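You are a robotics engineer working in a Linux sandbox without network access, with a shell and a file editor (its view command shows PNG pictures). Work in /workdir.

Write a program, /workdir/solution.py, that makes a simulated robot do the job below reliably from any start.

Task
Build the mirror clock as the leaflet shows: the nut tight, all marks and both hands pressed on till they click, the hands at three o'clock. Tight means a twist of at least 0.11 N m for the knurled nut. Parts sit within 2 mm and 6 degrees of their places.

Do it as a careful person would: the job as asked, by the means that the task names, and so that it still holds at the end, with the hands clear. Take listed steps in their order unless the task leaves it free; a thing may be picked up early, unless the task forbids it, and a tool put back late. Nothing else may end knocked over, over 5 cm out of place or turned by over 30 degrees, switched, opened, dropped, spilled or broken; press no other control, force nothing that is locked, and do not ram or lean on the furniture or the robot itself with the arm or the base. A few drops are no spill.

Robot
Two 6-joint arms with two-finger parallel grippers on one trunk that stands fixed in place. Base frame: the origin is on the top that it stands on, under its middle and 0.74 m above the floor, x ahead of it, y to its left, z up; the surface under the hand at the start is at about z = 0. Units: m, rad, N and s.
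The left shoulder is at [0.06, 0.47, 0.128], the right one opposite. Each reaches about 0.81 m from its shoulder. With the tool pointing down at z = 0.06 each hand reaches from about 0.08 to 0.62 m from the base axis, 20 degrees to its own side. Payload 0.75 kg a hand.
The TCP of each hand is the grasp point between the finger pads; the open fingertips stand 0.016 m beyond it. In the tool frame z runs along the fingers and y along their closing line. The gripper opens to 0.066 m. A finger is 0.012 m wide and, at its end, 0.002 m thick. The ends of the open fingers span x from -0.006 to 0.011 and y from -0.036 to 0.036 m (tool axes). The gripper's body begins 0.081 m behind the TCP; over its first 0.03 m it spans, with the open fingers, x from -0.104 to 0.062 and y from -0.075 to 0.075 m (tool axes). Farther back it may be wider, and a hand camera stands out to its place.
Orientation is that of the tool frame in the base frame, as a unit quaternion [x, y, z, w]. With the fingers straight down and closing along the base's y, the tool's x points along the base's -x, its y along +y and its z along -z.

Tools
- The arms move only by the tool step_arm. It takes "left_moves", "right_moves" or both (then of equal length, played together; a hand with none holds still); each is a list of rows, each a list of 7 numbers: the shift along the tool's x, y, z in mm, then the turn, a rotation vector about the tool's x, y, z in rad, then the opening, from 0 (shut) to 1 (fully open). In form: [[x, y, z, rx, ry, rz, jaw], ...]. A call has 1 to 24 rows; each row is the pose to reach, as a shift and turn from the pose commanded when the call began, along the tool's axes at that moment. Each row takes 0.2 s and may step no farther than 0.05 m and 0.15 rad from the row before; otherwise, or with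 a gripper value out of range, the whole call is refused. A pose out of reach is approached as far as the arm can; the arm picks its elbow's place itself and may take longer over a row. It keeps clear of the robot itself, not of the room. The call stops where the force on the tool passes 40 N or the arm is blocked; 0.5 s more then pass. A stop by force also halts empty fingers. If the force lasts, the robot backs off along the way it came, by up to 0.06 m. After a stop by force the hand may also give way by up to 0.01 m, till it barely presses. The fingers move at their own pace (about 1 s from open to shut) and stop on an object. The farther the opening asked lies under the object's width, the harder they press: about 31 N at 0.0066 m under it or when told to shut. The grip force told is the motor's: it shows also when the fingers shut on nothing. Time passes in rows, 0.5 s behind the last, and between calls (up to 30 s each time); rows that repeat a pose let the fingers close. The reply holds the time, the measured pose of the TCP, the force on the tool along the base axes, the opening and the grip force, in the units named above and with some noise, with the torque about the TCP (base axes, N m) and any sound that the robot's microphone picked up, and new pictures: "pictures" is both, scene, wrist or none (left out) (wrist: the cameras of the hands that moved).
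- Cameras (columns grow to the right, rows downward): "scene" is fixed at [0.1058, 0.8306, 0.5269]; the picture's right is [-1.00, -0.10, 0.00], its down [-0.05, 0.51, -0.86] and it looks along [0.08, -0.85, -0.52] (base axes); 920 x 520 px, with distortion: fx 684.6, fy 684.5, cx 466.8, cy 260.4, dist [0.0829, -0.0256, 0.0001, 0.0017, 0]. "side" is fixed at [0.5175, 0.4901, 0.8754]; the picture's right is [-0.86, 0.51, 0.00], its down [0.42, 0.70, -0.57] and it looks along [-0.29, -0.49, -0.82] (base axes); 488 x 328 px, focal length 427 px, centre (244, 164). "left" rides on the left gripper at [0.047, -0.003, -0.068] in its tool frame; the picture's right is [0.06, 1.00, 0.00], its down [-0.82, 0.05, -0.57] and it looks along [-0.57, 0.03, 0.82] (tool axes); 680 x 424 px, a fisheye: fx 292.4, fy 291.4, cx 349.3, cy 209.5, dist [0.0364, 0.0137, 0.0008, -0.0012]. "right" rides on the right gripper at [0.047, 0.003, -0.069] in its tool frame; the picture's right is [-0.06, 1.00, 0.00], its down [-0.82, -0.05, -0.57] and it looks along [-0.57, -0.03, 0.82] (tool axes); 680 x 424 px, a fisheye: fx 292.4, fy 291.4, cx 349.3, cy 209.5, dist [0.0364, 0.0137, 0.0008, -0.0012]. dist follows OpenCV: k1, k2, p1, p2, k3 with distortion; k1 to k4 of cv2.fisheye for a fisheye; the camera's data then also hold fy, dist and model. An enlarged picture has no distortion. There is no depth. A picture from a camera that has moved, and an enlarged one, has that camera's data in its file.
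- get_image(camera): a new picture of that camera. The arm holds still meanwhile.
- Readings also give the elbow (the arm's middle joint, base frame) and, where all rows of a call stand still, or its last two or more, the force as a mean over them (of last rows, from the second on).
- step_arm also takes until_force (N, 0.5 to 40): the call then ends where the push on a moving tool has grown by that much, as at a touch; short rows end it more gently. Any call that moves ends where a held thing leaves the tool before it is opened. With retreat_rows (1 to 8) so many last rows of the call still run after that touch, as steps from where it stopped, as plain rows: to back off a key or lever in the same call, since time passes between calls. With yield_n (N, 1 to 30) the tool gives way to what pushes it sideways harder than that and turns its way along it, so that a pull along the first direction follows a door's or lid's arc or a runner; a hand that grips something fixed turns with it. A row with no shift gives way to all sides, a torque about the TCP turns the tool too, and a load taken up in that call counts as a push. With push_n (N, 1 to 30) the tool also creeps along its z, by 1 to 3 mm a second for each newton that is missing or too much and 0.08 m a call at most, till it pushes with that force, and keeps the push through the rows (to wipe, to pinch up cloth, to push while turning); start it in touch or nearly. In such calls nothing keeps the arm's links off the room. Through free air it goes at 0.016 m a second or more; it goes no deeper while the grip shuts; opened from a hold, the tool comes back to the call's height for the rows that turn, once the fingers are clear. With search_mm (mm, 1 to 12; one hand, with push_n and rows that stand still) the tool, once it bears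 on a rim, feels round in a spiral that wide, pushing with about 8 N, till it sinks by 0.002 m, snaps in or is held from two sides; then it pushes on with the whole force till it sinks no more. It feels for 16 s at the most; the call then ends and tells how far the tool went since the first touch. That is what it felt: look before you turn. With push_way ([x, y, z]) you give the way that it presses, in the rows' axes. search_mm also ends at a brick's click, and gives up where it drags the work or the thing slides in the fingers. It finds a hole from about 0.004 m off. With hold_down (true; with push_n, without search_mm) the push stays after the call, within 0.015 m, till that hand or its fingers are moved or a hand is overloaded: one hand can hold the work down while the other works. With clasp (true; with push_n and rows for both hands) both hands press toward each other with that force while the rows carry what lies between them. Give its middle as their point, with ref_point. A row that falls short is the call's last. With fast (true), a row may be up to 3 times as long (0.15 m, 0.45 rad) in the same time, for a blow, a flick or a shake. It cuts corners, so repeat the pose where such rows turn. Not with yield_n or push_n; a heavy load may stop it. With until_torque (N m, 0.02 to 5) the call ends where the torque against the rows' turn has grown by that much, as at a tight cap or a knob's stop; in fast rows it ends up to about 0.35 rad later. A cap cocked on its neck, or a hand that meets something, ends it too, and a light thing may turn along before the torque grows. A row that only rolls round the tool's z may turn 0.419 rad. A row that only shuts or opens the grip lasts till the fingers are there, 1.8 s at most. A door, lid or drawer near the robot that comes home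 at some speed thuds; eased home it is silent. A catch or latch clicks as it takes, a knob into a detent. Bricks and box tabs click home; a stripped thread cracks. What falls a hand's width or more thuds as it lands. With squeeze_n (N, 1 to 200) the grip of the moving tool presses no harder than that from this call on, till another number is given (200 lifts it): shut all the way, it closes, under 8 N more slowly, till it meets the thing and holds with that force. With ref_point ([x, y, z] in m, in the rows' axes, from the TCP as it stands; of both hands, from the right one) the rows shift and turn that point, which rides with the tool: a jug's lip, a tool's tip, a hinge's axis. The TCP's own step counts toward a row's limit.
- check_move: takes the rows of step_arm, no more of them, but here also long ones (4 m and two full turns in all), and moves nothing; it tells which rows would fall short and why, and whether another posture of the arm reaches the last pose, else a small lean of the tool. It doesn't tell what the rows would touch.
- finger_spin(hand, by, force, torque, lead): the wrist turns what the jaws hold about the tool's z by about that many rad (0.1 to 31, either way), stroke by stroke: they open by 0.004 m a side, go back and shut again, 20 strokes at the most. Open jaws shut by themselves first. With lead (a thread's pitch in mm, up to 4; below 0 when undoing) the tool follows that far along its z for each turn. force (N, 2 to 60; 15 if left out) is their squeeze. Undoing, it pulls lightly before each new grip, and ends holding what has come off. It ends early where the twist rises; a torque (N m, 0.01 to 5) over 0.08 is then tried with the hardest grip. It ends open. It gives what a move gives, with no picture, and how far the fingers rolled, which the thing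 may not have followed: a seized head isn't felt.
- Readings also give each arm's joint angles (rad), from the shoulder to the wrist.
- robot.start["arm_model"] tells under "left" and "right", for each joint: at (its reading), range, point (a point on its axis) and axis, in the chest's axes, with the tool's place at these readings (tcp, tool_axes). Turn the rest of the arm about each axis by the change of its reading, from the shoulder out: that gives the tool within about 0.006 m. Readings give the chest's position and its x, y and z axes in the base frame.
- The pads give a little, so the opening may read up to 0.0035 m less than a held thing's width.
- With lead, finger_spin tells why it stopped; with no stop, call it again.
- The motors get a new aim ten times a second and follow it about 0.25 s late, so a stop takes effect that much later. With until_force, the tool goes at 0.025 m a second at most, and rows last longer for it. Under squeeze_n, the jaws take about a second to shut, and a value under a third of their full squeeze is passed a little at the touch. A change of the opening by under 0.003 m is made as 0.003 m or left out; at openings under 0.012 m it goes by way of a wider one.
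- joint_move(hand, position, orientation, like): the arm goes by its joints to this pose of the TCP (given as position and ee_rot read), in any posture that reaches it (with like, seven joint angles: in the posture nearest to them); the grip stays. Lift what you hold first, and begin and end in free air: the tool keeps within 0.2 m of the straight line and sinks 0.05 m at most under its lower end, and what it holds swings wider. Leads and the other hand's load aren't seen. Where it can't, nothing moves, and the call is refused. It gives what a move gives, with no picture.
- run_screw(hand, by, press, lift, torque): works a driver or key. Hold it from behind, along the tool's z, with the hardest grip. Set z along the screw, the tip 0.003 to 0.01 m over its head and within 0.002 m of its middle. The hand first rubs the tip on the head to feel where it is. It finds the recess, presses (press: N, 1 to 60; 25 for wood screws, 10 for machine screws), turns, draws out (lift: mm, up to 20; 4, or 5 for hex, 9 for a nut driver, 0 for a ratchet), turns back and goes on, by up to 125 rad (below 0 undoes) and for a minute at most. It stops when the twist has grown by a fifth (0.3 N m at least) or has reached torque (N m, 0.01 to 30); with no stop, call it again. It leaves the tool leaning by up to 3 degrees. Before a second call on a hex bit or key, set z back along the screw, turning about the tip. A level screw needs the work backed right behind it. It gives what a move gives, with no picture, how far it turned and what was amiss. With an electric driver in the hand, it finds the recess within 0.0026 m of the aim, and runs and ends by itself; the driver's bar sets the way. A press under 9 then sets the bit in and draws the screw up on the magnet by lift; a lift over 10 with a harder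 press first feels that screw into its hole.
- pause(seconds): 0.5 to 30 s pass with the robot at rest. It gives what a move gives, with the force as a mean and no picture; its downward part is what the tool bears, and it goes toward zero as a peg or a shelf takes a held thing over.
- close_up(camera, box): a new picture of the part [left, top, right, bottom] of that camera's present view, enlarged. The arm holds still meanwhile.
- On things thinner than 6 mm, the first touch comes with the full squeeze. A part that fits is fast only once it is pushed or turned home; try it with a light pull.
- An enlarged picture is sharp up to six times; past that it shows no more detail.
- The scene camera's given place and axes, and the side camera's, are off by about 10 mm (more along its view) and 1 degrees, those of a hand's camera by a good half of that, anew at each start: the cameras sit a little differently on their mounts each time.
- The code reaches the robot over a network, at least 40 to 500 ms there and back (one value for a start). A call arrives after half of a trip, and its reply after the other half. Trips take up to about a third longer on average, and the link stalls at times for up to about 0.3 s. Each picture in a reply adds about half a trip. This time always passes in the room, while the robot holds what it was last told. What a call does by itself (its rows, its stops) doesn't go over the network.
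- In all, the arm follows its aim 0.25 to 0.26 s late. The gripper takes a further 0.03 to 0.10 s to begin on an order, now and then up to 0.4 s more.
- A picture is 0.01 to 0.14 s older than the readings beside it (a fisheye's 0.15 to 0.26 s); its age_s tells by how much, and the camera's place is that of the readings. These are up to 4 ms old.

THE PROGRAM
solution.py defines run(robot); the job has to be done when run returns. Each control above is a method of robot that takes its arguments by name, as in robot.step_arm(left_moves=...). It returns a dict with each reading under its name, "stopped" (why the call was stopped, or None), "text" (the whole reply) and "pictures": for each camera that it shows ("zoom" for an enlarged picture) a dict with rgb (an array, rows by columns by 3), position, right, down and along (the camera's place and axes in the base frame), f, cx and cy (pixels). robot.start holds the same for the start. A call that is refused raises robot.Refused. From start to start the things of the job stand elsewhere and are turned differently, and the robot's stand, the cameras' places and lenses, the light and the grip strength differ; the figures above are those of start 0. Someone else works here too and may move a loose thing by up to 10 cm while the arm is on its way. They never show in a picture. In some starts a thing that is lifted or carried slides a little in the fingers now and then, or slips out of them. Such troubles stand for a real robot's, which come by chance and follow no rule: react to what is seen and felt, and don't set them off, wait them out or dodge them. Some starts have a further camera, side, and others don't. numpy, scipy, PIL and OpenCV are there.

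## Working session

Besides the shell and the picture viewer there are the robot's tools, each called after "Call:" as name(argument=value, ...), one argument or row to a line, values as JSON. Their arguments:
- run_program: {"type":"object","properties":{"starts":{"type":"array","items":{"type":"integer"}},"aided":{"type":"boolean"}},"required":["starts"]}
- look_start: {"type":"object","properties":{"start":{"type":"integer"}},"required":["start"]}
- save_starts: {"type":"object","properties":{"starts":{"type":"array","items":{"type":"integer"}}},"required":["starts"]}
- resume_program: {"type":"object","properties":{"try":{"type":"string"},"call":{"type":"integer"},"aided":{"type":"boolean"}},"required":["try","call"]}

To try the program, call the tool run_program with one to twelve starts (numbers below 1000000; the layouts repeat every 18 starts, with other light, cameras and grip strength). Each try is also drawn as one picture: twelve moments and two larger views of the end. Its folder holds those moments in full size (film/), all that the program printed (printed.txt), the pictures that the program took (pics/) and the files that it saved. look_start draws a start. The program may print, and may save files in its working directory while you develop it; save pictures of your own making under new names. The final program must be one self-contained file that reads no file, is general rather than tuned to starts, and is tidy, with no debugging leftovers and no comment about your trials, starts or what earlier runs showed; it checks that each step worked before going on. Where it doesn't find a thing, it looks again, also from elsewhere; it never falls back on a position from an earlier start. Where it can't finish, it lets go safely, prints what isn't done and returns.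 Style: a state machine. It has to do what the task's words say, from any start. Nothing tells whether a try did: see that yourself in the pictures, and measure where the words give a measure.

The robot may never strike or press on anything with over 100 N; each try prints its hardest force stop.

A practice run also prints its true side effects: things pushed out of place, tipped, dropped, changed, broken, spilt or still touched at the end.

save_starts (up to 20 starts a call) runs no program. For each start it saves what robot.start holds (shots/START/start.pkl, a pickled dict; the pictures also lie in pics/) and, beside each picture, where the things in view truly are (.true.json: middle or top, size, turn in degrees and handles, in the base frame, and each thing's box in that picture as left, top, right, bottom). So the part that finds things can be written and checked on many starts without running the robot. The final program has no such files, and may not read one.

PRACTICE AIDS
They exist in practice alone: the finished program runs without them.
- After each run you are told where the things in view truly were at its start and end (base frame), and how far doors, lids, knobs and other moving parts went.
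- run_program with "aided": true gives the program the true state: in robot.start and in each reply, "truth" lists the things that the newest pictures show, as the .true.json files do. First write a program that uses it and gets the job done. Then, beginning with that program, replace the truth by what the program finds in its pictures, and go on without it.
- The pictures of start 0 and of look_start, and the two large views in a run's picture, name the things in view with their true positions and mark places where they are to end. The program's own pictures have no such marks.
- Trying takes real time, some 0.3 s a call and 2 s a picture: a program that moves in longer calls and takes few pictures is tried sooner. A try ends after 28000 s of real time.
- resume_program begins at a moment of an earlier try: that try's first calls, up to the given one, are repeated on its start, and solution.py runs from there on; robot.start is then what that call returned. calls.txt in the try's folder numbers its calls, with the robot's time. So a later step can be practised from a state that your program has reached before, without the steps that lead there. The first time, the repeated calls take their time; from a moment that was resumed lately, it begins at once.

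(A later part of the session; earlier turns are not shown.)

```bash
cd /workdir && cat src/f_parts.py
```

```text
# ---------------------------------------------------------------- the parts and how they look
# Part frame: origin in the middle of the underside (of a hand's hub), z up, x along a hand's blade or to a lobe.

MAT_Z = 0.008
ROUND = np.pi / 18  # the step in which round parts are turned


def turned(*levels, count=32, phase=0.0):
    """The corners of a solid of revolution, given as (radius, height) levels."""
    return np.concatenate([ring(radius, z, count, phase) for radius, z in levels])


def blade(half_outline):
    return np.array([(x, side * y, z) for x, y in half_outline for side in (-1, 1) for z in (0.8, 2.8)])


def postures(tilts, ways, turns):
    """Orientations to try: each tilt toward each of several ways, with each turn about the part's own axis."""
    return np.array([rot_z(way) @ rot_y(np.radians(tilt)) @ rot_z(turn - way)
                     for tilt in tilts
                     for way in (np.arange(ways) * 2 * np.pi / ways if tilt % 180 else [0])
                     for turn in (np.add(turns, way) if tilt == 90 else turns)])


class Kind:
    """A kind of part, sizes in millimetres: convex solids, inlays of another colour on top, and rims seen on top."""

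    def __init__(self, name, colour, solids, inlays, rims, symmetry, orientations, width, tips):
        self.name, self.colour, self.orientations = name, colour, orientations
        self.solids, self.inlays, self.rims = ([0.001 * np.asarray(x) for x in group] for group in (solids, inlays, rims))
        self.corners = np.concatenate(self.solids)
        self.height = self.corners[:, 2].max()
        self.middle = np.array([0, 0, self.height / 2])
        self.centre = (self.corners.min(0) + self.corners.max(0)) / 2
        self.radius = np.linalg.norm(self.corners - self.centre, axis=1).max()
        self.turns = np.array([pose(rot_z(a)) for a in np.arange(0, 6.28, symmetry)])  # those that leave it the same
        self.is_mark, self.is_hand = name.endswith('mark'), name.endswith('hand')
        skews = (0.15, 0.3, 0.45) if self.is_hand else (0.2,) if symmetry > ROUND else ()
        self.skews = [pose(rot_z(a)) for a in (0, *np.outer(skews, [1, -1]).ravel())]  # those by which it may be off
        self.width = 0.001 * width  # between the fingers
        self.tips = 0.001 * tips  # how high above its underside the fingertips take it
        self.cloud = np.r_[self.corners[::3], np.linspace(self.middle, self.corners[self.corners[:, 0].argmax()], 12)]


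def round_mark(colour):
    return Kind(colour + ' mark', colour, [turned((10.4, 0), (11, 0.6), (11, 15.1), (10.1, 16))], [ring(4.6, 16, 32)], [],
                ROUND, postures((0, 20, 40, 90, 180), 18, [0]), 22, 8)


def clock_hand(name, colour, hub, stem, leaf, rims):
    return Kind(name, colour, [turned((7, 0), (8, 1), *hub), blade(stem), blade(leaf)], [], rims,
                2 * np.pi, None, 16.5, 3.5)


YELLOW, GREEN = round_mark('yellow'), round_mark('green')
RED = Kind('red mark', 'red', [turned((13.3, 0), (14.15, 0.6), (14.15, 15.4), (13.3, 16), count=4, phase=np.pi / 4)],
           [ring(5.65, 16, 4, np.pi / 4)], [], np.pi / 2,
           postures((0, 20, 40, 90, 180), 18, np.radians(np.arange(0, 90, 10))), 20, 8)
ROSETTE = Kind('rosette', 'orange', [turned((22.3, 0), (23, 0.7), (23, 9.2))]
               + [turned((5.9, 0), (6.63, 0.7), (6.63, 9.3), (6, 10), count=16) + lobe for lobe in ring(21.1, 0, 10)],
               [ring(2.6, 10, 12) + dot for dot in ring(22.15, 0, 10)], [], np.pi / 5,
               postures((0, 15), 12, np.radians(np.arange(0, 36, 4))), 52.3, 3.5)
NUT = Kind('nut', 'yellow', [turned((12.2, 0), (12.8, 0.7), (12.8, 8.4), (12.05, 9.2))], [],
           [ring(5.27, 9.2, 32), ring(12.05, 9.2, 32)], ROUND, postures((0, 20, 40, 90), 12, [0]), 25, 3.5)
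HOUR_HAND = clock_hand('hour hand', 'white', [(8, 9.7), (7.7, 10)], [(6, 3), (32.7, 1.93)],
                       [(31.7, 1.93), (37, 4.4), (42.9, 6.5), (48.7, 5.75), (56, 0.5)], [ring(2.55, 10, 24)])
MINUTE_HAND = clock_hand('minute hand', 'yellow', [(8.05, 10), (7.5, 10.5), (5, 12), (1.5, 13)], [(6, 3.1), (57.8, 1.87)],
                         [(56.8, 1.87), (61.9, 3.33), (67.5, 4.62), (73, 3.9), (80, 0.5)], [])
KINDS = [RED, YELLOW, GREEN, ROSETTE, NUT, HOUR_HAND, MINUTE_HAND]


def tones(rgb, blur):
    """Per pixel: red over green, green over blue and brightness, as logarithms."""
    c = np.log(cv2.GaussianBlur(rgb.astype(np.float32), (0, 0), blur) + 8)
    return np.dstack([c[..., 0] - c[..., 1], c[..., 1] - c[..., 2], c[..., 1]])


def table_tones(picture):
    red, yellow, light = np.moveaxis(tones(picture.rgb, 0.6), -1, 0)
    wood = (red > -0.05) & (red < 0.42) & (yellow > 0.08) & (yellow < 0.62) & (light > 4)
    return [np.median(x[wood]) for x in (red, yellow, light)] if wood.mean() > 0.05 else (0.2, 0.3, 4.9)


def colour_masks(picture):
    """For each colour of part, the pixels that have it."""
    red, yellow, light = np.moveaxis(tones(picture.rgb, 0.6 if picture.fisheye else 1.5), -1, 0)
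    red_0, yellow_0, light_0 = table_tones(picture.whole)
    warm, pale = red - red_0 - 0.55 * (yellow - yellow_0), red_0 + yellow_0 - red - yellow
    return {'red': (warm > 0.17) & (yellow > -0.1) & (yellow < 0.12 + 0.3 * red) & (light > 2.7),
            'orange': (warm > 0.08) & (yellow > 0.2 + 0.3 * red) & (red > red_0 + 0.18) & (light > 3.3),
            'green': (warm < -0.25) & (red < red_0 - 0.2) & (yellow > 0.02) & (light > 3.2),
            'yellow': (warm < -0.06) & (yellow > yellow_0 + 0.24) & (red > -0.12) & (light > 3.3),
            'white': (pale > 0.1) & (pale < 0.5) & (red > red_0 - 0.25) & (light > light_0 - (0.3 if picture.fisheye else 0.55))}


class Blob:
    """A patch of one colour, measured as if it lay on the table, or on the dial where it is seen against that."""

    def __init__(self, colour, contour, picture, camera, dial):
        self.colour, self.contour = colour, contour
        off_axis = norm(picture.on_plane(camera, contour, dial[2, 3] + 0.006).mean(0)[:2] - dial[:2, 3])
        radii = np.linalg.norm(picture.on_plane(camera, contour, dial[2, 3]) - dial[:3, 3], axis=1)
        self.on_rim = np.mean(np.abs(radii - DIAL_RADIUS) < 0.012) > 0.65
        self.by_rim = 0 < off_axis - DIAL_RADIUS < 0.06  # there, a hand may lie with its blade in the shade or under the dial
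        z = dial[2, 3] + 0.006 if off_axis < DIAL_RADIUS else MAT_Z + 0.006
        self.outline = picture.on_plane(camera, contour, z)
        flat = self.outline[:, :2].astype(np.float32)
        (x, y), sides, _ = cv2.minAreaRect(flat)
        self.place = np.array([x, y, z])
        self.distance = norm(self.place - camera[:3, 3])
        self.area, self.length, self.width = cv2.contourArea(flat), max(sides), min(sides)
        self.uncut = bool(picture.inside(contour, 3).all())
        self.kinds = [kind for kind in KINDS if kind.colour == colour and self.may_be(kind)]

    def may_be(self, kind):
        if kind.is_hand:
            least = 0.3 if self.by_rim and self.area < 0.7 * self.length * self.width else 0.7
            return least < self.length / np.ptp(kind.corners[:, 0]) < 1.4 and self.width < 0.034 and self.area > 150e-6
        if kind is ROSETTE:
            return 0.04 < self.length < 0.085 and self.area > 500e-6
        return 0.017 < self.length < 0.05 and self.width > 0.011 and self.area > 150e-6


def stands_out(blob, picture, mask):
    """Whether a blob is filled with its colour, and is no mere shine on the table or a piece of the dial's white rim."""
    x, y, width, height = cv2.boundingRect(blob.contour.astype(np.int32))
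    gap = 1.5 if picture.fisheye else 5
    window = np.s_[max(y - 15, 0):y + height + 15, max(x - 15, 0):x + width + 15]
    inside = cv2.fillPoly(np.zeros_like(mask), [blob.contour.astype(np.int32)], 1)[window]
    if mask[window][inside > 0].mean() < 0.55:
        return False
    if blob.colour != 'white':
        return True
    tone, outside = tones(picture.rgb[window], 0.6), cv2.distanceTransform(1 - inside, cv2.DIST_L2, 3)
    steps = tone[(outside > gap) & (outside < 2.7 * gap)] - np.median(tone[inside > 0], 0)
    return np.percentile(np.linalg.norm(steps, axis=1), 25) > 0.12 and not blob.on_rim


def without_lines(mask, picture, camera, dial):
    """The white mask without the dial's dots and lines. In a whole picture, what is as thin beside the dial may be a far hand."""
    middle = dial[:3, 3] if picture.fisheye else picture.on_plane(camera, picture.c, dial[2, 3])
    line = 3 + 2 * int(0.0012 * picture.f[0] / norm(middle - camera[:3, 3]))
    thick = cv2.morphologyEx(mask, cv2.MORPH_OPEN, cv2.getStructuringElement(cv2.MORPH_ELLIPSE, (line, line)))
    if picture.fisheye:
        thin = np.argwhere(mask > thick)
        beside = np.linalg.norm(picture.on_plane(camera, thin[:, ::-1], dial[2, 3]) - dial[:3, 3], axis=1) > DIAL_RADIUS + 0.005
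        thick[tuple(thin[beside].T)] = 1
    return thick


def find_blobs(picture, camera, dial):
    """The patches that may be parts."""
    blobs = []
    size = 3 if picture.fisheye else 9
    for colour, mask in colour_masks(picture).items():
        mask = mask.astype(np.uint8)
        if colour == 'white':
            mask = without_lines(mask, picture, camera, dial)
        mask = cv2.morphologyEx(mask, cv2.MORPH_CLOSE, np.ones((size, size), np.uint8))
        if not picture.fisheye:
            mask = cv2.morphologyEx(mask, cv2.MORPH_OPEN, np.ones((5, 5), np.uint8))
        found = [Blob(colour, contour[:, 0].astype(float), picture, camera, dial)
                 for contour in cv2.findContours(mask, cv2.RETR_EXTERNAL, cv2.CHAIN_APPROX_NONE)[0]
                 if cv2.contourArea(contour) > 4 * size * size]
        blobs += [blob for blob in found if blob.kinds and stands_out(blob, picture, mask)]
    return blobs


def guess_poses(kind, blob, camera):
    """Poses in the camera's frame, no two alike, whose outline best matches a blob's; with each, whether it stands level."""
    rays = unit(apply(inv(camera), blob.outline))
    aim = turn_between(UP, rays.mean(0))
    rays = rays @ aim
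    ways = ring(1, 0, 36)[:, :2]
    seen = (rays[:, :2] / rays[:, 2:] @ ways.T).max(0)
    distance = norm(blob.place - camera[:3, 3])
    orientations = camera[:3, :3].T @ kind.orientations
    corners = (kind.corners - kind.centre) @ np.swapaxes(aim.T @ orientations, 1, 2)
    reach = (corners[..., :2] / (distance + corners[..., 2:]) @ ways.T).max(1)
    basis = np.concatenate([reach[..., None], np.broadcast_to(ways, (len(reach), 36, 2))], -1)
    solution = np.linalg.pinv(basis) @ seen
    miss = distance * np.std(np.einsum('kij,kj->ki', basis, solution) - seen, axis=1)
    places = np.c_[solution[:, 1:], np.ones(len(miss))] @ aim.T * (distance / solution[:, :1]) - orientations @ kind.centre
    poses = []
    order = np.argsort(miss + 0.001 * np.abs(solution[:, 0] - 1))
    for k in [order[kind.orientations[order, 2, 2] > 0.99][0], *order]:
        if all(T[:3, 2] @ orientations[k, :, 2] < (0.985 if kind is ROSETTE else 0.88) for T in poses):
            poses.append(pose(orientations[k], places[k]))
            if len(poses) == 6:
                break
    return [(T, k == 0) for k, T in enumerate(poses)]


def guess_hand(kind, blob, camera, levels):
    """Likewise for a hand, of which the blob may be only a piece: its point or its hub is at one end of that."""
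    rays = blob.outline - camera[:3, 3]
    poses = []
    for level in levels:
        for end in ([kind.corners[:, 0].max(), 0, 0.002], [kind.corners[:, 0].min(), 0, 0.005]):
            flat = camera[:3, 3] + rays * ((level + end[2] - camera[2, 3]) / rays[:, 2:])
            axis = np.linalg.svd(flat - flat.mean(0), full_matrices=False)[2][0]
            for along in (flat @ axis, -flat @ axis):
                point = flat[along > along.max() - 0.001].mean(0)
                way = (point - flat.mean(0)) * end[0]
                poses.append(inv(camera) @ pose(rot_z(np.arctan2(way[1], way[0])), point) @ inv(pose(p=end)))
    return [(T, True) for T in poses] + [(T, False) for T in poses[:4]]


def behind_fingers(points, eye, width):
    """Which points of the hand frame the fingers hide from the eye."""
    p = points[:, None] + np.linspace(0.01, 0.5, 50)[:, None] * (eye - points)[:, None]
    x, y, z = p[..., 0], np.abs(p[..., 1]) - width / 2, p[..., 2]
    return ((z > -0.001) & (y > 0.0012) & (y < 0.003 + 0.5 * z) & (x > -0.0066 - 0.3 * z) & (x < 0.0062 + 0.2 * z)).any(1)


class Fitter:
    """Fits parts to the edges of one close picture. Poses are in the camera's frame."""

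    def __init__(self, picture, arm, dial):
        self.picture, self.mount, self.width = picture, arm.mount, arm.width
        self.to_dial = inv(dial) @ arm.camera(picture)
        self.tones = tones(picture.rgb, 1.0)
        bins = np.clip((self.tones - [-1.6, -1.6, 2.0]) / [0.1, 0.1, 0.25], 0, [35, 43, 15]).astype(int)
        self.bins = np.ravel_multi_index(np.moveaxis(bins, -1, 0), (36, 44, 16))

    def pixels(self, T, points):
        return self.picture.project(apply(T, points))

    def faces_camera(self, kind, T):
        return T[:3, 2] @ unit(apply(T, 2 * kind.middle)) < -0.25

    def behind_dial(self, T, points):
        eye, points = self.to_dial[:3, 3], apply(self.to_dial @ T, points)
        crossings = eye + (points - eye) * (eye[2] + 0.003) / (eye[2] - points[..., 2:])
        return (points[..., 2] < -0.01) & (np.linalg.norm(crossings[..., :2], axis=-1) < DIAL_RADIUS + 0.003)

    def scale(self, kind, T):
        """Pixels per metre at the part."""
        return self.picture.f[0] / apply(T, kind.middle)[2]

    def likeness(self, kind, T):
        """How much each pixel is coloured like the part rather than like what is round it, from 0 to 1."""
        body, inlay = np.zeros((2, *self.bins.shape), np.uint8)
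        for solid in kind.solids:
            cv2.fillConvexPoly(body, cv2.convexHull(np.round(self.pixels(T, solid)).astype(np.int32)), 1)
        for curve in (kind.inlays if self.faces_camera(kind, T) else []):
            cv2.fillPoly(inlay, [np.round(self.pixels(T, curve)).astype(np.int32)], 1)
        body[inlay > 0] = 0
        gap = 0.0006 * self.scale(kind, T)
        inside = cv2.distanceTransform(body, cv2.DIST_L2, 3) > gap
        outside = cv2.distanceTransform(1 - body, cv2.DIST_L2, 3)
        shares = []
        for region in (inside, (outside > gap) & (outside < 10 * gap)):
            counts = np.bincount(self.bins[region], minlength=36 * 44 * 16).reshape(36, 44, 16) / max(region.sum(), 1)
            shares.append(gaussian_filter(counts, (0.6, 0.6, 0.8)).ravel() + 1e-6)
        return (shares[0] / (shares[0] + shares[1])).astype(np.float32)[self.bins]

    def outline(self, kind, T):
        """Visible points of the part's edges, their normals away from its colour, and whether the colour changes there."""
        curves = []
        for solid in kind.solids:
            pixels = self.pixels(T, solid).astype(np.float32)
            order = cv2.convexHull(pixels, returnPoints=False)[:, 0]
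            curves.append((solid[order], pixels[order], 1))
        hulls = [pixels for _, pixels, _ in curves]
        if self.faces_camera(kind, T):
            curves += [(curve, self.pixels(T, curve), -1) for curve in kind.inlays]
            curves += [(curve, self.pixels(T, curve), 0) for curve in kind.rims]
        spacing = 0.0009 * self.scale(kind, T)
        result = []
        for points, pixels, sense in curves:
            sides = np.roll(pixels, -1, 0) - pixels
            ends = np.r_[0, np.cumsum(np.linalg.norm(sides, axis=1))]
            along = np.interp(np.arange(spacing / 2, ends[-1], spacing), ends, np.arange(len(ends)))
            k, share = along.astype(int) % len(points), along[:, None] % 1
            here = pixels[k] + share * sides[k]
            normals = unit(sides[k])[:, ::-1] * [1, -1]
            normals *= (sense or 1) * np.sign(((here - pixels.mean(0)) * normals).sum(1))[:, None]
            free = np.array([sense < 1 or all(hull is pixels or cv2.pointPolygonTest(hull, tuple(map(float, u)), True) < -2
                                              for hull in hulls) for u in here], bool)
            spots = points[k] + share * (np.roll(points, -1, 0) - points)[k]
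            result.append(np.c_[spots, normals, np.full(len(k), abs(sense))][free])
        result = np.concatenate(result)
        shown = self.picture.inside(self.pixels(T, result[:, :3]), 4) & ~self.behind_dial(T, result[:, :3])
        shown &= ~behind_fingers(apply(self.mount @ T, result[:, :3]), self.mount[:3, 3], self.width)
        return result[shown, :3], result[shown, 3:5], result[shown, 5] > 0

    def edges(self, likeness, pixels, normals, coloured, reach):
        """For each point, how far along its normal the best edge lies, and how strong that edge is."""
        steps = np.arange(-int(reach) - 3, int(reach) + 4)
        line = pixels[:, None] + steps[:, None] * normals[:, None]

        def change(values):
            return values[:, :-4] + values[:, 1:-3] - values[:, 3:-1] - values[:, 4:]
        contrast = np.linalg.norm(change(sample(self.tones, line)) * [1, 1, 0.7], axis=-1) / 2
        contrast = contrast / (contrast + 0.2)
        fall = change(sample(likeness, line)) / 2
        strength = np.where(coloured[:, None], contrast * np.clip(0.3 + fall, 0.05, 1), 0.7 * contrast)
        k = 1 + np.argmax((strength * np.exp(-0.4 * (steps[2:-2] / reach) ** 2))[:, 1:-1], 1)
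        before, best, after = (strength[np.arange(len(k)), k + d] for d in (-1, 0, 1))
        return steps[2:-2][k] + np.clip(0.5 * (before - after) / np.minimum(before + after - 2 * best, -1e-6), -1, 1), best

    def refine(self, kind, T, leash, reaches=(0.002, 0.0012, 0.0007, 0.0004)):
        """The part's pose near T, and the share of its edges that the picture bears out."""
        for reach in reaches:
            points, normals, coloured = self.outline(kind, T)
            if len(points) < 20 or self.behind_dial(T, kind.middle):
                return T, 0.0
            scale, pixels = self.scale(kind, T), self.pixels(T, points)
            shift, strength = self.edges(self.likeness(kind, T), pixels, normals, coloured, max(3.0, reach * scale))
            seen, weight = pixels + shift[:, None] * normals, np.minimum(strength / 0.3, 1) / (0.25 * reach * scale)

            def moved(x):
                return T @ pose(p=kind.middle) @ twist(x * SMALL) @ pose(p=-kind.middle)
            x = fit(lambda x: ((self.pixels(moved(x), points) - seen) * normals).sum(1) * weight,
                    lambda x: np.r_[leash(moved(x)), x / 20], np.zeros(6), 2)[0]
            T = moved(x)
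        miss = ((self.pixels(T, points) - seen) * normals).sum(1) / scale
        return T, float(np.mean(np.minimum(strength / 0.25, 1) * np.exp(-0.5 * (miss / (0.0004 if kind is NUT else 0.00022)) ** 2)))

    def shows_mirror(self, kind, T):
        """Whether the top of a mark at that pose has a patch in its middle that is not of the mark's colour."""
        def tint(radii):
            points = np.concatenate([ring(radius, kind.height, 16) for radius in radii])
            return sample(self.tones, self.pixels(T, points))[:, :2]
        body = np.median(tint((0.0082, 0.009)), 0)
        return np.percentile(np.linalg.norm(tint((0.001, 0.002, 0.003, 0.0036)) - body, axis=1), 70) > 0.3 * norm(body)


def flipped(kind, T):
    return T @ pose(p=kind.middle) @ pose(rot_x(np.pi)) @ pose(p=-kind.middle)


def foot_of(kind, T):
    return float(apply(T, kind.corners)[:, 2].min())


def recognise(fitter, camera, blob, levels):
    """The kind and the pose in the base frame that explain a blob best, and how well; the part rests on one of the levels."""
    best = None, None, 0.0
    for kind in blob.kinds:
        def rests(T):
            return np.array([min(foot_of(kind, camera @ T) - levels, key=abs) / 0.001])

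        def keeps(axis, give):
            return lambda T: np.r_[rests(T), np.cross(T[:3, 2], axis) / give]
        for guess, level in guess_hand(kind, blob, camera, levels) if kind.is_hand else guess_poses(kind, blob, camera):
            if kind.is_mark and guess[:3, 2] @ guess[:3, 3] > 0:
                guess = flipped(kind, guess)
            T, _ = fitter.refine(kind, guess, keeps(guess[:3, 2], 0.003 if level else 0.05), (0.0035, 0.002, 0.0012))
            if kind.is_mark and not fitter.shows_mirror(kind, T):
                T = flipped(kind, T)
            T, score = fitter.refine(kind, T, keeps(guess[:3, 2], 0.003 if level else 1), (0.001, 0.0007, 0.0004))
            score -= 0.08 * (not level) + 0.03 * max(abs(rests(T)[0]) - 2.5, 0)
            if kind is NUT and tilt_of(camera @ T) > np.pi / 2:
                T = flipped(kind, T)
            if score > best[2]:
                best = kind, camera @ T, score
            if kind.is_hand and score > 0.8:
                break
    return best
```

```bash
cd /workdir && cat src/e_arm.py && cat devjob.py && cat ed.py
```

```text
# ---------------------------------------------------------------- moving an arm

FULL_OPENING = 0.066
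ROW_SHIFT, ROW_TURN = 0.045, 0.14
NEAR_FOOT, NEAR_TRUNK = 0.245, 0.15  # within these, the robot may hold the hand off the arm's foot or the trunk
STIFFNESS = np.array([100, 265, 227, 20, 37, 20])  # of the joints, N m per rad


class Trouble(Exception):
    """A step did not work."""


class Arm:
    """One arm. Poses are true poses of the hand frame, except `read` and `command`, which are in the robot's terms."""

    def __init__(self, robot, side):
        self.robot, self.side = robot, side
        self.sign = 1 if side == 'left' else -1
        self.chain = Chain(robot.start, side)
        self.errors = np.zeros(7)
        self.clicked = self.synced = False
        self.take(robot.start)
        self.command, self.opening = self.read, self.width
        self.mounts_read = []
        self.mount = self.seen_mount = self.nominal_mount = inv(self.read) @ Picture(robot.start['pictures'][side]).read
        self.mount_spread = np.diag(np.repeat([0.006, 0.007], 3) ** 2)
        self.learnt = np.zeros((3, 6))

    def take(self, reply):
        def value(name):
            return np.array(reply[f'{self.side}_{name}'], float)
        self.read = pose(Rotation.from_quat(value('ee_rot')).as_matrix(), value('position')) @ HAND
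        self.q = value('joint angles')[JOINTS]
        self.width, self.stopped = float(value('width')), reply.get('stopped')
        for sound in re.findall('snap|pop', str(reply.get('heard'))):  # a part snaps home, and pops when it comes out again
            self.clicked = sound == 'snap'
        self.fell_short = 'out of reach' in reply.get('text', '')
        self.picture = None

    def find_mount(self):
        """Finds how the camera truly sits on the hand, where the open fingers show well enough."""
        self.sync()
        if self.width < FULL_OPENING - 0.002:
            self.grip(FULL_OPENING)
        picture = self.photo()
        found = fit_mount(picture, self.nominal_mount, self.width)
        if found is not None:
            self.seen_mount, self.mount_spread = found
            self.mount = self.seen_mount

    def joint_errors(self, q, errors):
        span = np.linalg.norm(self.chain.forward(q)[..., :2, 3] - self.chain.shoulder[:2], axis=-1)
        return errors[:6] + errors[6] * (span - 0.4)[..., None] * np.eye(6)[1]

    def correction(self, q, errors):
        """The move that takes a pose as read, in posture q, to the true pose."""
        return self.chain.forward(q + self.joint_errors(q, errors)) @ np.linalg.inv(self.chain.forward(q))

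    @property
    def hand(self):
        return self.correction(self.q, self.errors) @ self.read

    def camera(self, picture):
        """The true pose of the camera for a picture just taken."""
        return self.correction(self.q, self.errors) @ picture.read @ inv(self.nominal_mount) @ self.mount

    def posture(self, goal):
        """The joint readings at which the hand truly is at the goal, or None where it cannot be."""
        q = self.chain.solve(goal)
        if q is None:
            return None
        q = q - self.joint_errors(q, self.errors)
        return q if (q > self.chain.range[:, 0] + 0.05).all() and (q < self.chain.range[:, 1] - 0.05).all() else None

    def can_take(self, goals, opening):
        """Whether the hand can come down from above through these poses. Near its own body, the robot is asked."""
        postures = [self.posture(T) for T in (lifted(goals[0], 0.03), *goals)]
        if any(q is None for q in postures):
            return False
        if self.chain.span(goals[-1][:3, 3]) > NEAR_FOOT and norm(goals[-1][:2, 3]) > NEAR_TRUNK:
            return True
        last = [self.chain.forward(q - self.lag(q, np.zeros(6))) for q in postures]
        top = lifted(last[0], 0.1)
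        raised = lifted(self.command, max(top[2, 3] - self.command[2, 3], 0))
        first = [self.chain.between(raised, top, share) for share in np.linspace(0, 1, 7)]
        short = self.robot.check_move(**self.moves(first + last, opening)).get(f'{self.side} hand would fall short', '')
        return all(int(row) <= len(first) for row in re.findall(r'\d+', str(short).split('(')[0]))

    def moves(self, commands, opening):
        before = inv(self.command @ inv(HAND))
        return {self.side + '_moves': [[*map(float, untwist(before @ T @ inv(HAND)) * [1000, 1000, 1000, 1, 1, 1]),
                                        float(min(opening / FULL_OPENING, 1))] for T in commands]}

    def play(self, commands, opening=None, **options):
        """Sends poses, given in the robot's terms, as rows."""
        self.opening = self.opening if opening is None else opening
        for first in range(0, len(commands), 24):
            part = commands[first:first + 24]
            self.take(self.robot.step_arm(**self.moves(part, self.opening), **options))
            self.command = part[-1]
            self.synced &= not (self.stopped or self.fell_short)
            if self.stopped or (self.fell_short and not near(self.read, self.command, 0.015, 0.06)):
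                self.command = self.read
                if self.stopped and 'until_torque' in options:
                    return
                raise Trouble(f'the {self.side} arm was stopped ({self.stopped or "out of reach"})')

    def sync(self):
        """Makes the command known again, as it is not at the start or after a stop."""
        if not self.synced:
            command = self.chain.forward(self.q - self.lag(self.q, np.zeros(6)))
            tool = command @ inv(HAND)
            self.take(self.robot.joint_move(hand=self.side, position=tool[:3, 3].tolist(),
                                            orientation=Rotation.from_matrix(tool[:3, :3]).as_quat().tolist(),
                                            like=np.insert(self.q, 2, 0.0).tolist()))
            self.command, self.synced = command, True

    def grip(self, opening):
        self.play([self.command], opening)

    def photo(self):
        """A picture from the hand's camera. As that lags, the arm rests first. Its place is the hand's finest reading."""
        if self.picture is None:
            self.take(self.robot.pause(seconds=0.5))
            self.picture = Picture(self.robot.get_image(camera=self.side)['pictures'][self.side])
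            self.mounts_read.append(untwist(inv(self.read) @ self.picture.read))
            self.nominal_mount = twist(np.mean(self.mounts_read, 0))
            self.read = self.picture.read @ inv(self.nominal_mount)
        return self.picture

    def zoom(self, point, half):
        """An enlarged picture of what lies within `half` of the point."""
        whole = self.photo()
        point = apply(inv(self.camera(whole)), point)
        reach = min(half * whole.f[0] / norm(point), whole.height / 2 - 2)
        middle = np.clip(whole.project(point), reach + 1, [whole.width - 1 - reach, whole.height - 1 - reach])
        box = [int(x) for x in (*(middle - reach), *(middle + reach))]
        return Picture(self.robot.close_up(camera=self.side, box=box)['pictures']['zoom'], whole)

    def way(self, first, last, shift=ROW_SHIFT):
        """Poses one row apart that lead from one command to another."""
        count = 1
        while True:
            poses = [first] + [self.chain.between(first, last, (k + 1) / count) for k in range(count)]
            steps = np.array([untwist(HAND @ inv(a) @ b @ inv(HAND)) for a, b in zip(poses, poses[1:])])
            need = max(np.linalg.norm(steps[:, :3], axis=1).max() / shift, np.linalg.norm(steps[:, 3:], axis=1).max() / ROW_TURN)
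            if need <= 1:
                return poses[1:]
            count = max(count + 1, int(count * need))

    def lag(self, q, way):
        """How far the joints end from their command in posture q, after a slow move in the given directions."""
        span = self.chain.span(self.chain.forward(q)[:3, 3])
        sag = np.array([0, 0.040 * span, 0.008, 0, 0.001, 0])
        friction = np.array([0.0042, 0.025 * span, 0.008, 0.002, 0.003, 0.0055])
        learnt = np.where(way > 0, self.learnt[0], np.where(way < 0, self.learnt[1], self.learnt[:2].mean(0)))
        return sag - way * friction + learnt

    def go(self, goal, opening=None, via=(), shift=ROW_SHIFT, **options):
        """Moves by way of the given poses to the goal, to within a few millimetres."""
        commands, before = [self.command], self.q
        for T in [*via, goal]:
            q = self.posture(T)
            if q is None:
                raise Trouble('a pose is out of reach')
            way = np.clip((q - before) / 0.03, -1, 1)
            commands += self.way(commands[-1], self.chain.forward(q - self.lag(q, 0.7 * way)), shift)
            before = q
        self.play(commands[1:], opening, **options)

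    def rise(self, height, shift):
        poses = [self.chain.within_reach(lifted(self.hand, z)) for z in sorted({min(height, 0.03), height})]
        if any(self.posture(T) is None for T in poses):
            self.play(self.way(self.command, self.chain.within_reach(lifted(self.command, height)), shift))
        else:
            self.go(poses[-1], via=poses[:-1], shift=shift)

    def step_joints(self, change, rows=2, **options):
        """A small move of the joints, with their friction allowed for."""
        way = np.sign(change) * (np.abs(change) > 0.0004)
        before, now = self.q, self.chain.solve(self.command, self.q)
        expected = self.lag(before + change, way)
        aim = before + change - expected
        aim = np.where(way * (aim - now) < np.abs(change) * np.abs(way), now + change, aim)
        aim = np.where((way == 0) & (np.arange(6) > 2), now, aim)
        poses = list(self.chain.forward(np.linspace(now, aim, rows + 1)[1:]))
        self.play(poses, **options)
        moved = way * (self.q - before) > 0.002
        for k, direction in enumerate((1, -1)):
            self.learnt[k] += 0.4 * (moved & (way == direction)) * np.clip(self.q - aim - expected, -0.006, 0.006)

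    def miss(self, goal, hand=None):
        hand = self.hand if hand is None else hand
        return np.r_[goal[:3, 3] - hand[:3, 3], rotvec(goal[:3, :3] @ hand[:3, :3].T)]

    def correct(self, miss, coarse, **options):
        """One correction. Unless it is coarse, the shoulder and waist stand still and the wrist leans a little."""
        J = self.chain.jacobian(self.q)[1]
        change = np.zeros(6)
        if coarse:
            change = np.linalg.solve(J, miss)
        else:
            free = [2, 3, 4, 5] if abs(miss[2]) > 0.001 else [3, 4, 5]
            weights = np.array([1, 1, 1, 0.003, 0.003, 0.1])
            change[free] = np.linalg.lstsq(weights[:, None] * J[:, free], weights * miss, rcond=None)[0]
        self.step_joints(change, rows=max(2, int(norm(miss[:3]) / 0.008) + 1), **options)

    def settle(self, goal, across, up, attempts=5):
        """Corrects till the hand is that near to the goal, across and in height."""
        for _ in range(attempts):
            miss = self.miss(goal)
            if norm(miss[:2]) < across and abs(miss[2]) < up and norm(miss[3:]) < 0.03:
                return
            self.correct(miss, norm(miss[:2]) > 0.004 or norm(miss[3:5]) > 0.025)

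    def bear(self, goal, force, rows=3, **options):
        """Keeps the hand over the goal, at the height it has, and bears down with about that force."""
        q = self.posture(pose(goal[:3, :3], [*goal[:2, 3], self.hand[2, 3]]))
        if q is None:
            raise Trouble('a pose is out of reach')
        give = -force * self.chain.jacobian(q)[1][2] / STIFFNESS
        aim = q + give - self.lag(q, np.sign(give) * (np.abs(give) > 0.001))
        now = self.chain.solve(self.command, self.q)
        self.play(list(self.chain.forward(np.linspace(now, aim, rows + 1)[1:])), **options)

    def wiggle(self, radius):
        """Circles the fingertips and rocks them about their axis, by the wrist alone."""
        q = self.chain.solve(self.command, self.q)
        turns = 0.9 * np.arange(10)
        sizes = (radius / 0.2 + 0.003) * np.array([0.5, *[1] * 8, 0])
        changes = sizes[:, None] * np.c_[np.zeros((10, 3)), np.cos(turns), np.sin(turns), 3 * np.sin(1.7 * turns)]
        self.play(list(self.chain.forward(q + changes)))

    def roll(self, angle, step, **options):
        """Turns the hand about its axis by the last joint alone; counterclockwise is above 0."""
        q = self.chain.solve(self.command, self.q)
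        angles = np.linspace(0, angle, int(abs(angle) / step) + 2)[1:] * np.sign(self.chain.axes[5, 2])
        self.play(list(self.chain.forward(q + angles[:, None] * np.eye(6)[5])), **options)

    def torque_after(self, angle):
        """Rolls the hand a little. Gives the torque that then stands against that, the joint's friction included."""
        self.roll(angle, 0.1)
        return -np.sign(angle) * np.mean([self.robot.pause(seconds=0.5)[self.side + '_torque'][2] for _ in range(4)])

# ---- tracing (not part of the final program)
import functools as _ft, os as _os
_T0=_tm.time()
def _P(T):
    if T is None: return None
    return f"{mm(T[:3,3]).tolist()} t{np.degrees(tilt_of(T)):.1f} y{np.degrees(yaw_of(T)):.1f}"
def _wrap(owner,name,after=None,before=None):
    f=getattr(owner,name) if owner else globals()[name]
    @_ft.wraps(f)
    def g(*a,**k):
        if before: say(before(*a,**k))
        try: r=f(*a,**k)
        except Exception as e:
            if before and name in _STATES: say('!!',name,repr(e)[:200])
            if name in _STATES and not isinstance(e,Trouble): say(_tb.format_exc())
            raise
        if after: say(after(r,*a,**k))
        return r
    if owner: setattr(owner,name,g)
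    else: globals()[name]=g
_STATES='calibrate survey choose look pick carry set_down insert press screw straighten check recover find_dial give_up finish'.split()
for _n in _STATES: _wrap(Job,_n,before=(lambda n:lambda s:f"== {n} {s.arm.side[0]} {s.seat.name if s.seat else ''} t{s.robot.t:.0f} call{s.robot.n} w{_tm.time()-_T0:.0f}"+(f" at {mm(s.thing.place).tolist()}" if n=='look' else ''))(_n))
_wrap(Job,'glance',after=lambda r,s:'glance '+' '.join(f"{b.colour[0]}{len(b.kinds)}{np.round(b.place[:2]*1000).astype(int).tolist()}" for b in r).replace(', ',',')+f' things {len(s.things)}')
_wrap(Job,'see_dial',after=lambda r,s:f'dial {_P(s.dial)}')
_wrap(Job,'measure',after=lambda r,s,kind,g,l:f'measure {kind.name} s{r[1]:.2f} {_P(r[0])} guess-off {mm(untwist(inv(g[0])@r[0])).tolist()}')
_wrap(Job,'inspect',after=lambda r,s:f'held {_P(s.held)}')
_wrap(Job,'measure_seated',after=lambda r,s,*h:f'seated {_P(r)}')
_wrap(Calibration,'agrees',after=lambda r,s:f'cal max {np.abs(s.misses(s.x)).max():.1f} views {[len(v) for v in s.views.values()]} dial {_P(s.dial)} '+' '.join(str(mm(a.errors).tolist()) for a in s.arms))
_wrap(None,'recognise',after=lambda r,*a:f'recognise {r[0].name if r[0] else None} s{r[2]:.2f} {_P(r[1])}')
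_wrap(None,'plan_grasp',after=lambda r,arm,rel,kind,part,*a:'  no grasp' if r[0] is None else f'  grasp {arm.side[0]} c{r[2]:.1f} {_P(r[0])} head{arm.chain.heading(r[0]):.2f} w{r[1]} held {_P(inv(r[0])@part)}')
_wrap(None,'plan_seating',after=lambda r,*a:f'seating {_P(r)}')
_wrap(None,'plan_spot',after=lambda r,arm,rel,kind,held,*a:f'spot {_P(r)} part {_P(r@held)}')
_wrap(Arm,'bear',after=lambda r,s,g,f,**k:f'   bear {f} off {mm(-s.miss(g)).tolist()}')
_wrap(Arm,'settle',after=lambda r,s,g,*a:f'   settled off {mm(-s.miss(g)).tolist()}')
_wrap(Arm,'roll',after=lambda r,s,*a,**k:f"   roll q5 {s.q[5]} torque {s.robot.last[s.side+'_torque']}")
_run0=run
_print=print
def print(*a,file=None,**k):
    if file is None and str(a[0]).startswith(('Not done','The clock','t','Traceback')) or file is None and 'Error' in str(a[0]): _print(*[str(x)[:600] for x in a])
    _print(*a,file=_LOG)
def _main(robot):
    job=Job(robot)
    if ONLY: job.todo=[s for s in job.todo if ONLY(s)]
    job.run(); print(f't{robot.t:.0f} calls {robot.n} pics {robot.npic}')
run=guarded(_main)
_wrap(Arm,'torque_after',after=lambda r,s,a:f'torque {r:.3f}')
_wrap(Job,'tighten',after=lambda r,s,h:f'tighten {r:.3f}')
def _truth(s):
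    t=s.robot.truth
    if not t: return ''
    t=t['things'] if isinstance(t,dict) else t
    return 'TRUE '+' '.join(f"{x['name']} {x['yaw']}" for x in t if 'nut' in x['name'] or 'rosette' in x['name'])
_wrap(Job,'look_at_seat',after=lambda r,s,*a:_truth(s))
_wrap(Job,'wind_back',after=lambda r,s,*a:_truth(s))
def sub(f,a,b):
    s=open(f).read(); assert s.count(a)==1,(f,a,s.count(a)); open(f,'w').write(s.replace(a,b))
A='src/e_arm.py'; G='src/g_plan.py'; H='src/h_job.py'; F='src/f_parts.py'; C='src/d_calibration.py'; B='src/b_dial.py'
```

```bash
cd /workdir && grep -v '^  \[' runs/038_start78/log.txt | sed -n '1,200p' | cut -c1-200 | awk '/== pick/{f=1} f' | head -90; grep -l "" runs/*/log.txt | wc -l
```

```text
== pick r minute hand t90 call62 w213
  grasp r c14.0 [444.1, -233.6, 14.7] t11.5 y35.9 head0.07 w0.0165 held [-1.3, 0.0, -3.4] t11.8 y180.0
measure minute hand s0.99 [443.1, -234.3, 11.8] t0.7 y-144.1 guess-off [0.6, -0.0, 0.7, -1.7, -5.6, 0.3]
  grasp r c14.1 [443.6, -233.9, 15.4] t11.5 y35.9 head0.07 w0.0165 held [-1.4, 0.0, -3.4] t12.1 y180.0
   settled off [0.2, -0.9, 0.1, 8.2, -25.4, -3.0]
   settled off [-0.5, 0.3, -1.0, 1.0, 1.2, 3.5]
== carry r minute hand t100 call71 w235
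seating [312.1, -57.6, 70.2] t12.1 y179.8
dial [313.2, -58.2, 36.4] t0.2 y-0.1
measure minute hand s0.90 [311.9, -58.9, 84.4] t3.8 y0.3 guess-off [-2.7, 0.2, -3.2, 61.0, 24.7, 20.5]
held [0.9, -0.2, -6.2] t11.2 y-178.5
seating [315.1, -58.1, 73.9] t11.1 y178.4
== insert r minute hand t108 call76 w259
   settled off [-0.1, -0.8, 0.0, 5.5, 2.6, 2.7]
   bear 3 off [0.4, -0.6, 4.7, 2.8, -3.3, -1.7]
   bear 1 off [0.4, -0.6, 4.7, -1.1, 0.8, -1.2]
   bear 3 off [0.5, -0.6, 4.6, -0.4, 0.8, 4.7]
   bear 1 off [0.4, -0.5, 4.6, -1.1, -1.2, -1.2]
   bear 3 off [0.6, -0.4, 4.5, 3.5, -1.3, 4.3]
   bear 1 off [0.6, -0.3, 4.6, 1.5, -1.2, 4.6]
   bear 3 off [0.7, 0.2, 4.4, 5.1, 0.6, 0.1]
   bear 1 off [0.7, 0.2, 4.4, 3.1, 0.7, 0.3]
   bear 3 off [1.8, -0.1, 3.6, 4.8, 0.4, -3.9]
   bear 1 off [1.8, -0.1, 3.5, 4.7, -1.5, -3.9]
   bear 3 off [2.2, 0.3, 2.8, 4.9, -3.7, -2.0]
dial [313.3, -58.5, 36.7] t0.1 y-0.1
measure minute hand s0.83 [313.1, -57.9, 71.2] t14.4 y3.8 guess-off [-3.0, 0.2, 0.6, 22.2, 257.6, 69.4]
held [4.0, -0.4, -6.1] t5.6 y-174.0
   bear 2 off [1.5, 0.2, -0.1, 0.4, 7.8, 2.2]
   bear 3 off [1.5, 0.1, -0.2, 2.3, 7.8, 0.2]
   bear 0 off [-0.1, 0.1, 0.1, -2.0, 0.2, 2.0]
== check r minute hand t145 call102 w383
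dial [312.3, -57.9, 36.0] t0.1 y-0.1
measure minute hand s0.18 [312.4, -57.9, 72.0] t0.0 y-9.7 guess-off [-0.0, 0.0, 4.5, -0.4, -1.4, -166.7]
seated None
dial [312.7, -57.9, 36.5] t0.2 y-0.1
measure minute hand s0.18 [312.8, -57.7, 65.9] t0.4 y-33.1 guess-off [0.1, 0.2, -2.1, 5.4, -3.0, -576.7]
seated None
dial [312.6, -58.1, 35.4] t0.1 y-0.0
measure minute hand s0.30 [312.6, -58.2, 75.3] t0.2 y23.7 guess-off [-0.0, -0.1, 8.4, 1.3, 3.2, 414.9]
seated None
dial [313.9, -58.3, 37.0] t0.2 y-0.3
measure minute hand s0.23 [313.8, -58.3, 76.1] t0.2 y12.8 guess-off [-0.0, 0.0, 7.6, 3.1, 1.1, 229.2]
seated None

!! check Trouble('the part is not seen on its seat')
minute hand, check: the part is not seen on its seat
== recover r minute hand t173 call119 w450
glance r1[276,243] r1[341,-262] r1[208,159] g1[275,180] g1[295,-345] y1[356,-68] y2[276,121] y2[338,-329] y2[276,-294] things 16
glance r1[275,242] r1[206,160] g1[274,181] y2[276,122] y1[350,-72] w1[377,139] things 16
== choose r minute hand t187 call127 w475
  grasp l c128.3 [314.4, -72.2, 40.5] t17.2 y0.0 head1.13 w0.0165 held [-1.9, 0.0, -3.6] t17.2 y0.0
  grasp r c116.9 [313.7, -72.2, 40.0] t0.0 y0.0 head-1.00 w0.0165 held [0.0, 0.0, -3.5] t0.0 y0.0
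== look r minute hand t187 call127 w476 at [349.6, -72.2, 43.0]
glance o1[376,305] g1[269,189] y1[356,-68] w1[382,139] things 16
recognise minute hand s0.28 [334.4, -93.0, 32.9] t0.0 y46.3
recognise minute hand s0.28 [333.1, -93.8, 37.6] t0.0 y45.6
glance g1[195,-241] y1[356,-69] things 16
recognise minute hand s0.60 [344.4, -99.7, 32.5] t0.0 y53.2
recognise minute hand s0.59 [343.5, -99.7, 33.5] t0.1 y53.2
glance r1[196,-320] g1[190,-240] y1[266,119] y1[357,-71] w1[395,137] things 16
recognise minute hand s0.65 [334.6, -96.1, 40.4] t24.5 y48.9
glance r1[337,-268] g1[192,-242] y2[340,-329] y1[355,-68] w1[132,-165] things 17
recognise minute hand s0.37 [379.6, -48.5, 36.9] t0.1 y-130.5
recognise minute hand s0.37 [379.6, -48.6, 36.8] t0.1 y-130.5
== pick r minute hand t218 call145 w545
  grasp r c22.6 [332.5, -94.2, 46.6] t25.2 y50.1 head-0.07 w0.0165 held [-0.6, 0.0, -6.8] t5.6 y0.0
measure minute hand s0.47 [336.9, -96.1, 36.3] t24.4 y47.9 guess-off [1.5, 0.1, -4.5, 2.5, 16.6, -13.7]
== look r minute hand t226 call149 w565 at [356.2, -67.2, 46.4]
glance o1[383,303] g1[278,194] y1[355,-67] w1[382,141] things 17
recognise minute hand s0.35 [336.9, -92.7, 31.9] t0.1 y49.4
recognise minute hand s0.28 [333.4, -93.1, 32.9] t0.0 y45.6
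recognise minute hand s0.42 [332.9, -93.8, 36.1] t0.0 y49.3
glance r1[331,-262] y1[356,-68] w1[306,-408] things 18
recognise minute hand s0.57 [342.7, -99.6, 33.6] t0.1 y53.1
recognise minute hand s0.56 [342.8, -99.6, 33.6] t0.1 y53.1
recognise minute hand s0.56 [342.8, -99.6, 33.5] t0.1 y53.1
glance r1[204,160] g1[190,-240] y3[271,121] y1[358,-71] w1[397,139] things 18
recognise minute hand s0.67 [334.5, -95.8, 39.8] t25.6 y48.2
glance r1[337,-267] g1[193,-241] y2[340,-329] y2[275,-295] y1[355,-68] w1[144,-158] things 18
recognise minute hand s0.36 [379.3, -48.4, 36.9] t0.1 y-130.5
recognise minute hand s0.36 [377.7, -51.6, 31.8] t0.1 y-130.4
recognise minute hand s0.33 [332.9, -96.5, 37.5] t0.0 y51.2
== pick r minute hand t258 call167 w644
  grasp r c26.5 [331.9, -93.9, 46.6] t27.8 y50.5 head-0.06 w0.0165 held [-1.2, 0.0, -7.4] t10.4 y-0.0
measure minute hand s0.47 [336.6, -96.5, 37.1] t25.3 y48.2 guess-off [0.8, -0.7, -3.3, 3.8, 15.6, 4.7]
== look r minute hand t268 call171 w662 at [356.2, -67.1, 46.3]
glance r1[270,242] o1[381,304] g1[280,191] y1[355,-66] w1[382,139] things 18
recognise minute hand s0.33 [336.3, -92.7, 31.1] t0.1 y49.1
recognise minute hand s0.29 [333.7, -93.3, 33.3] t0.0 y46.2
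163
```

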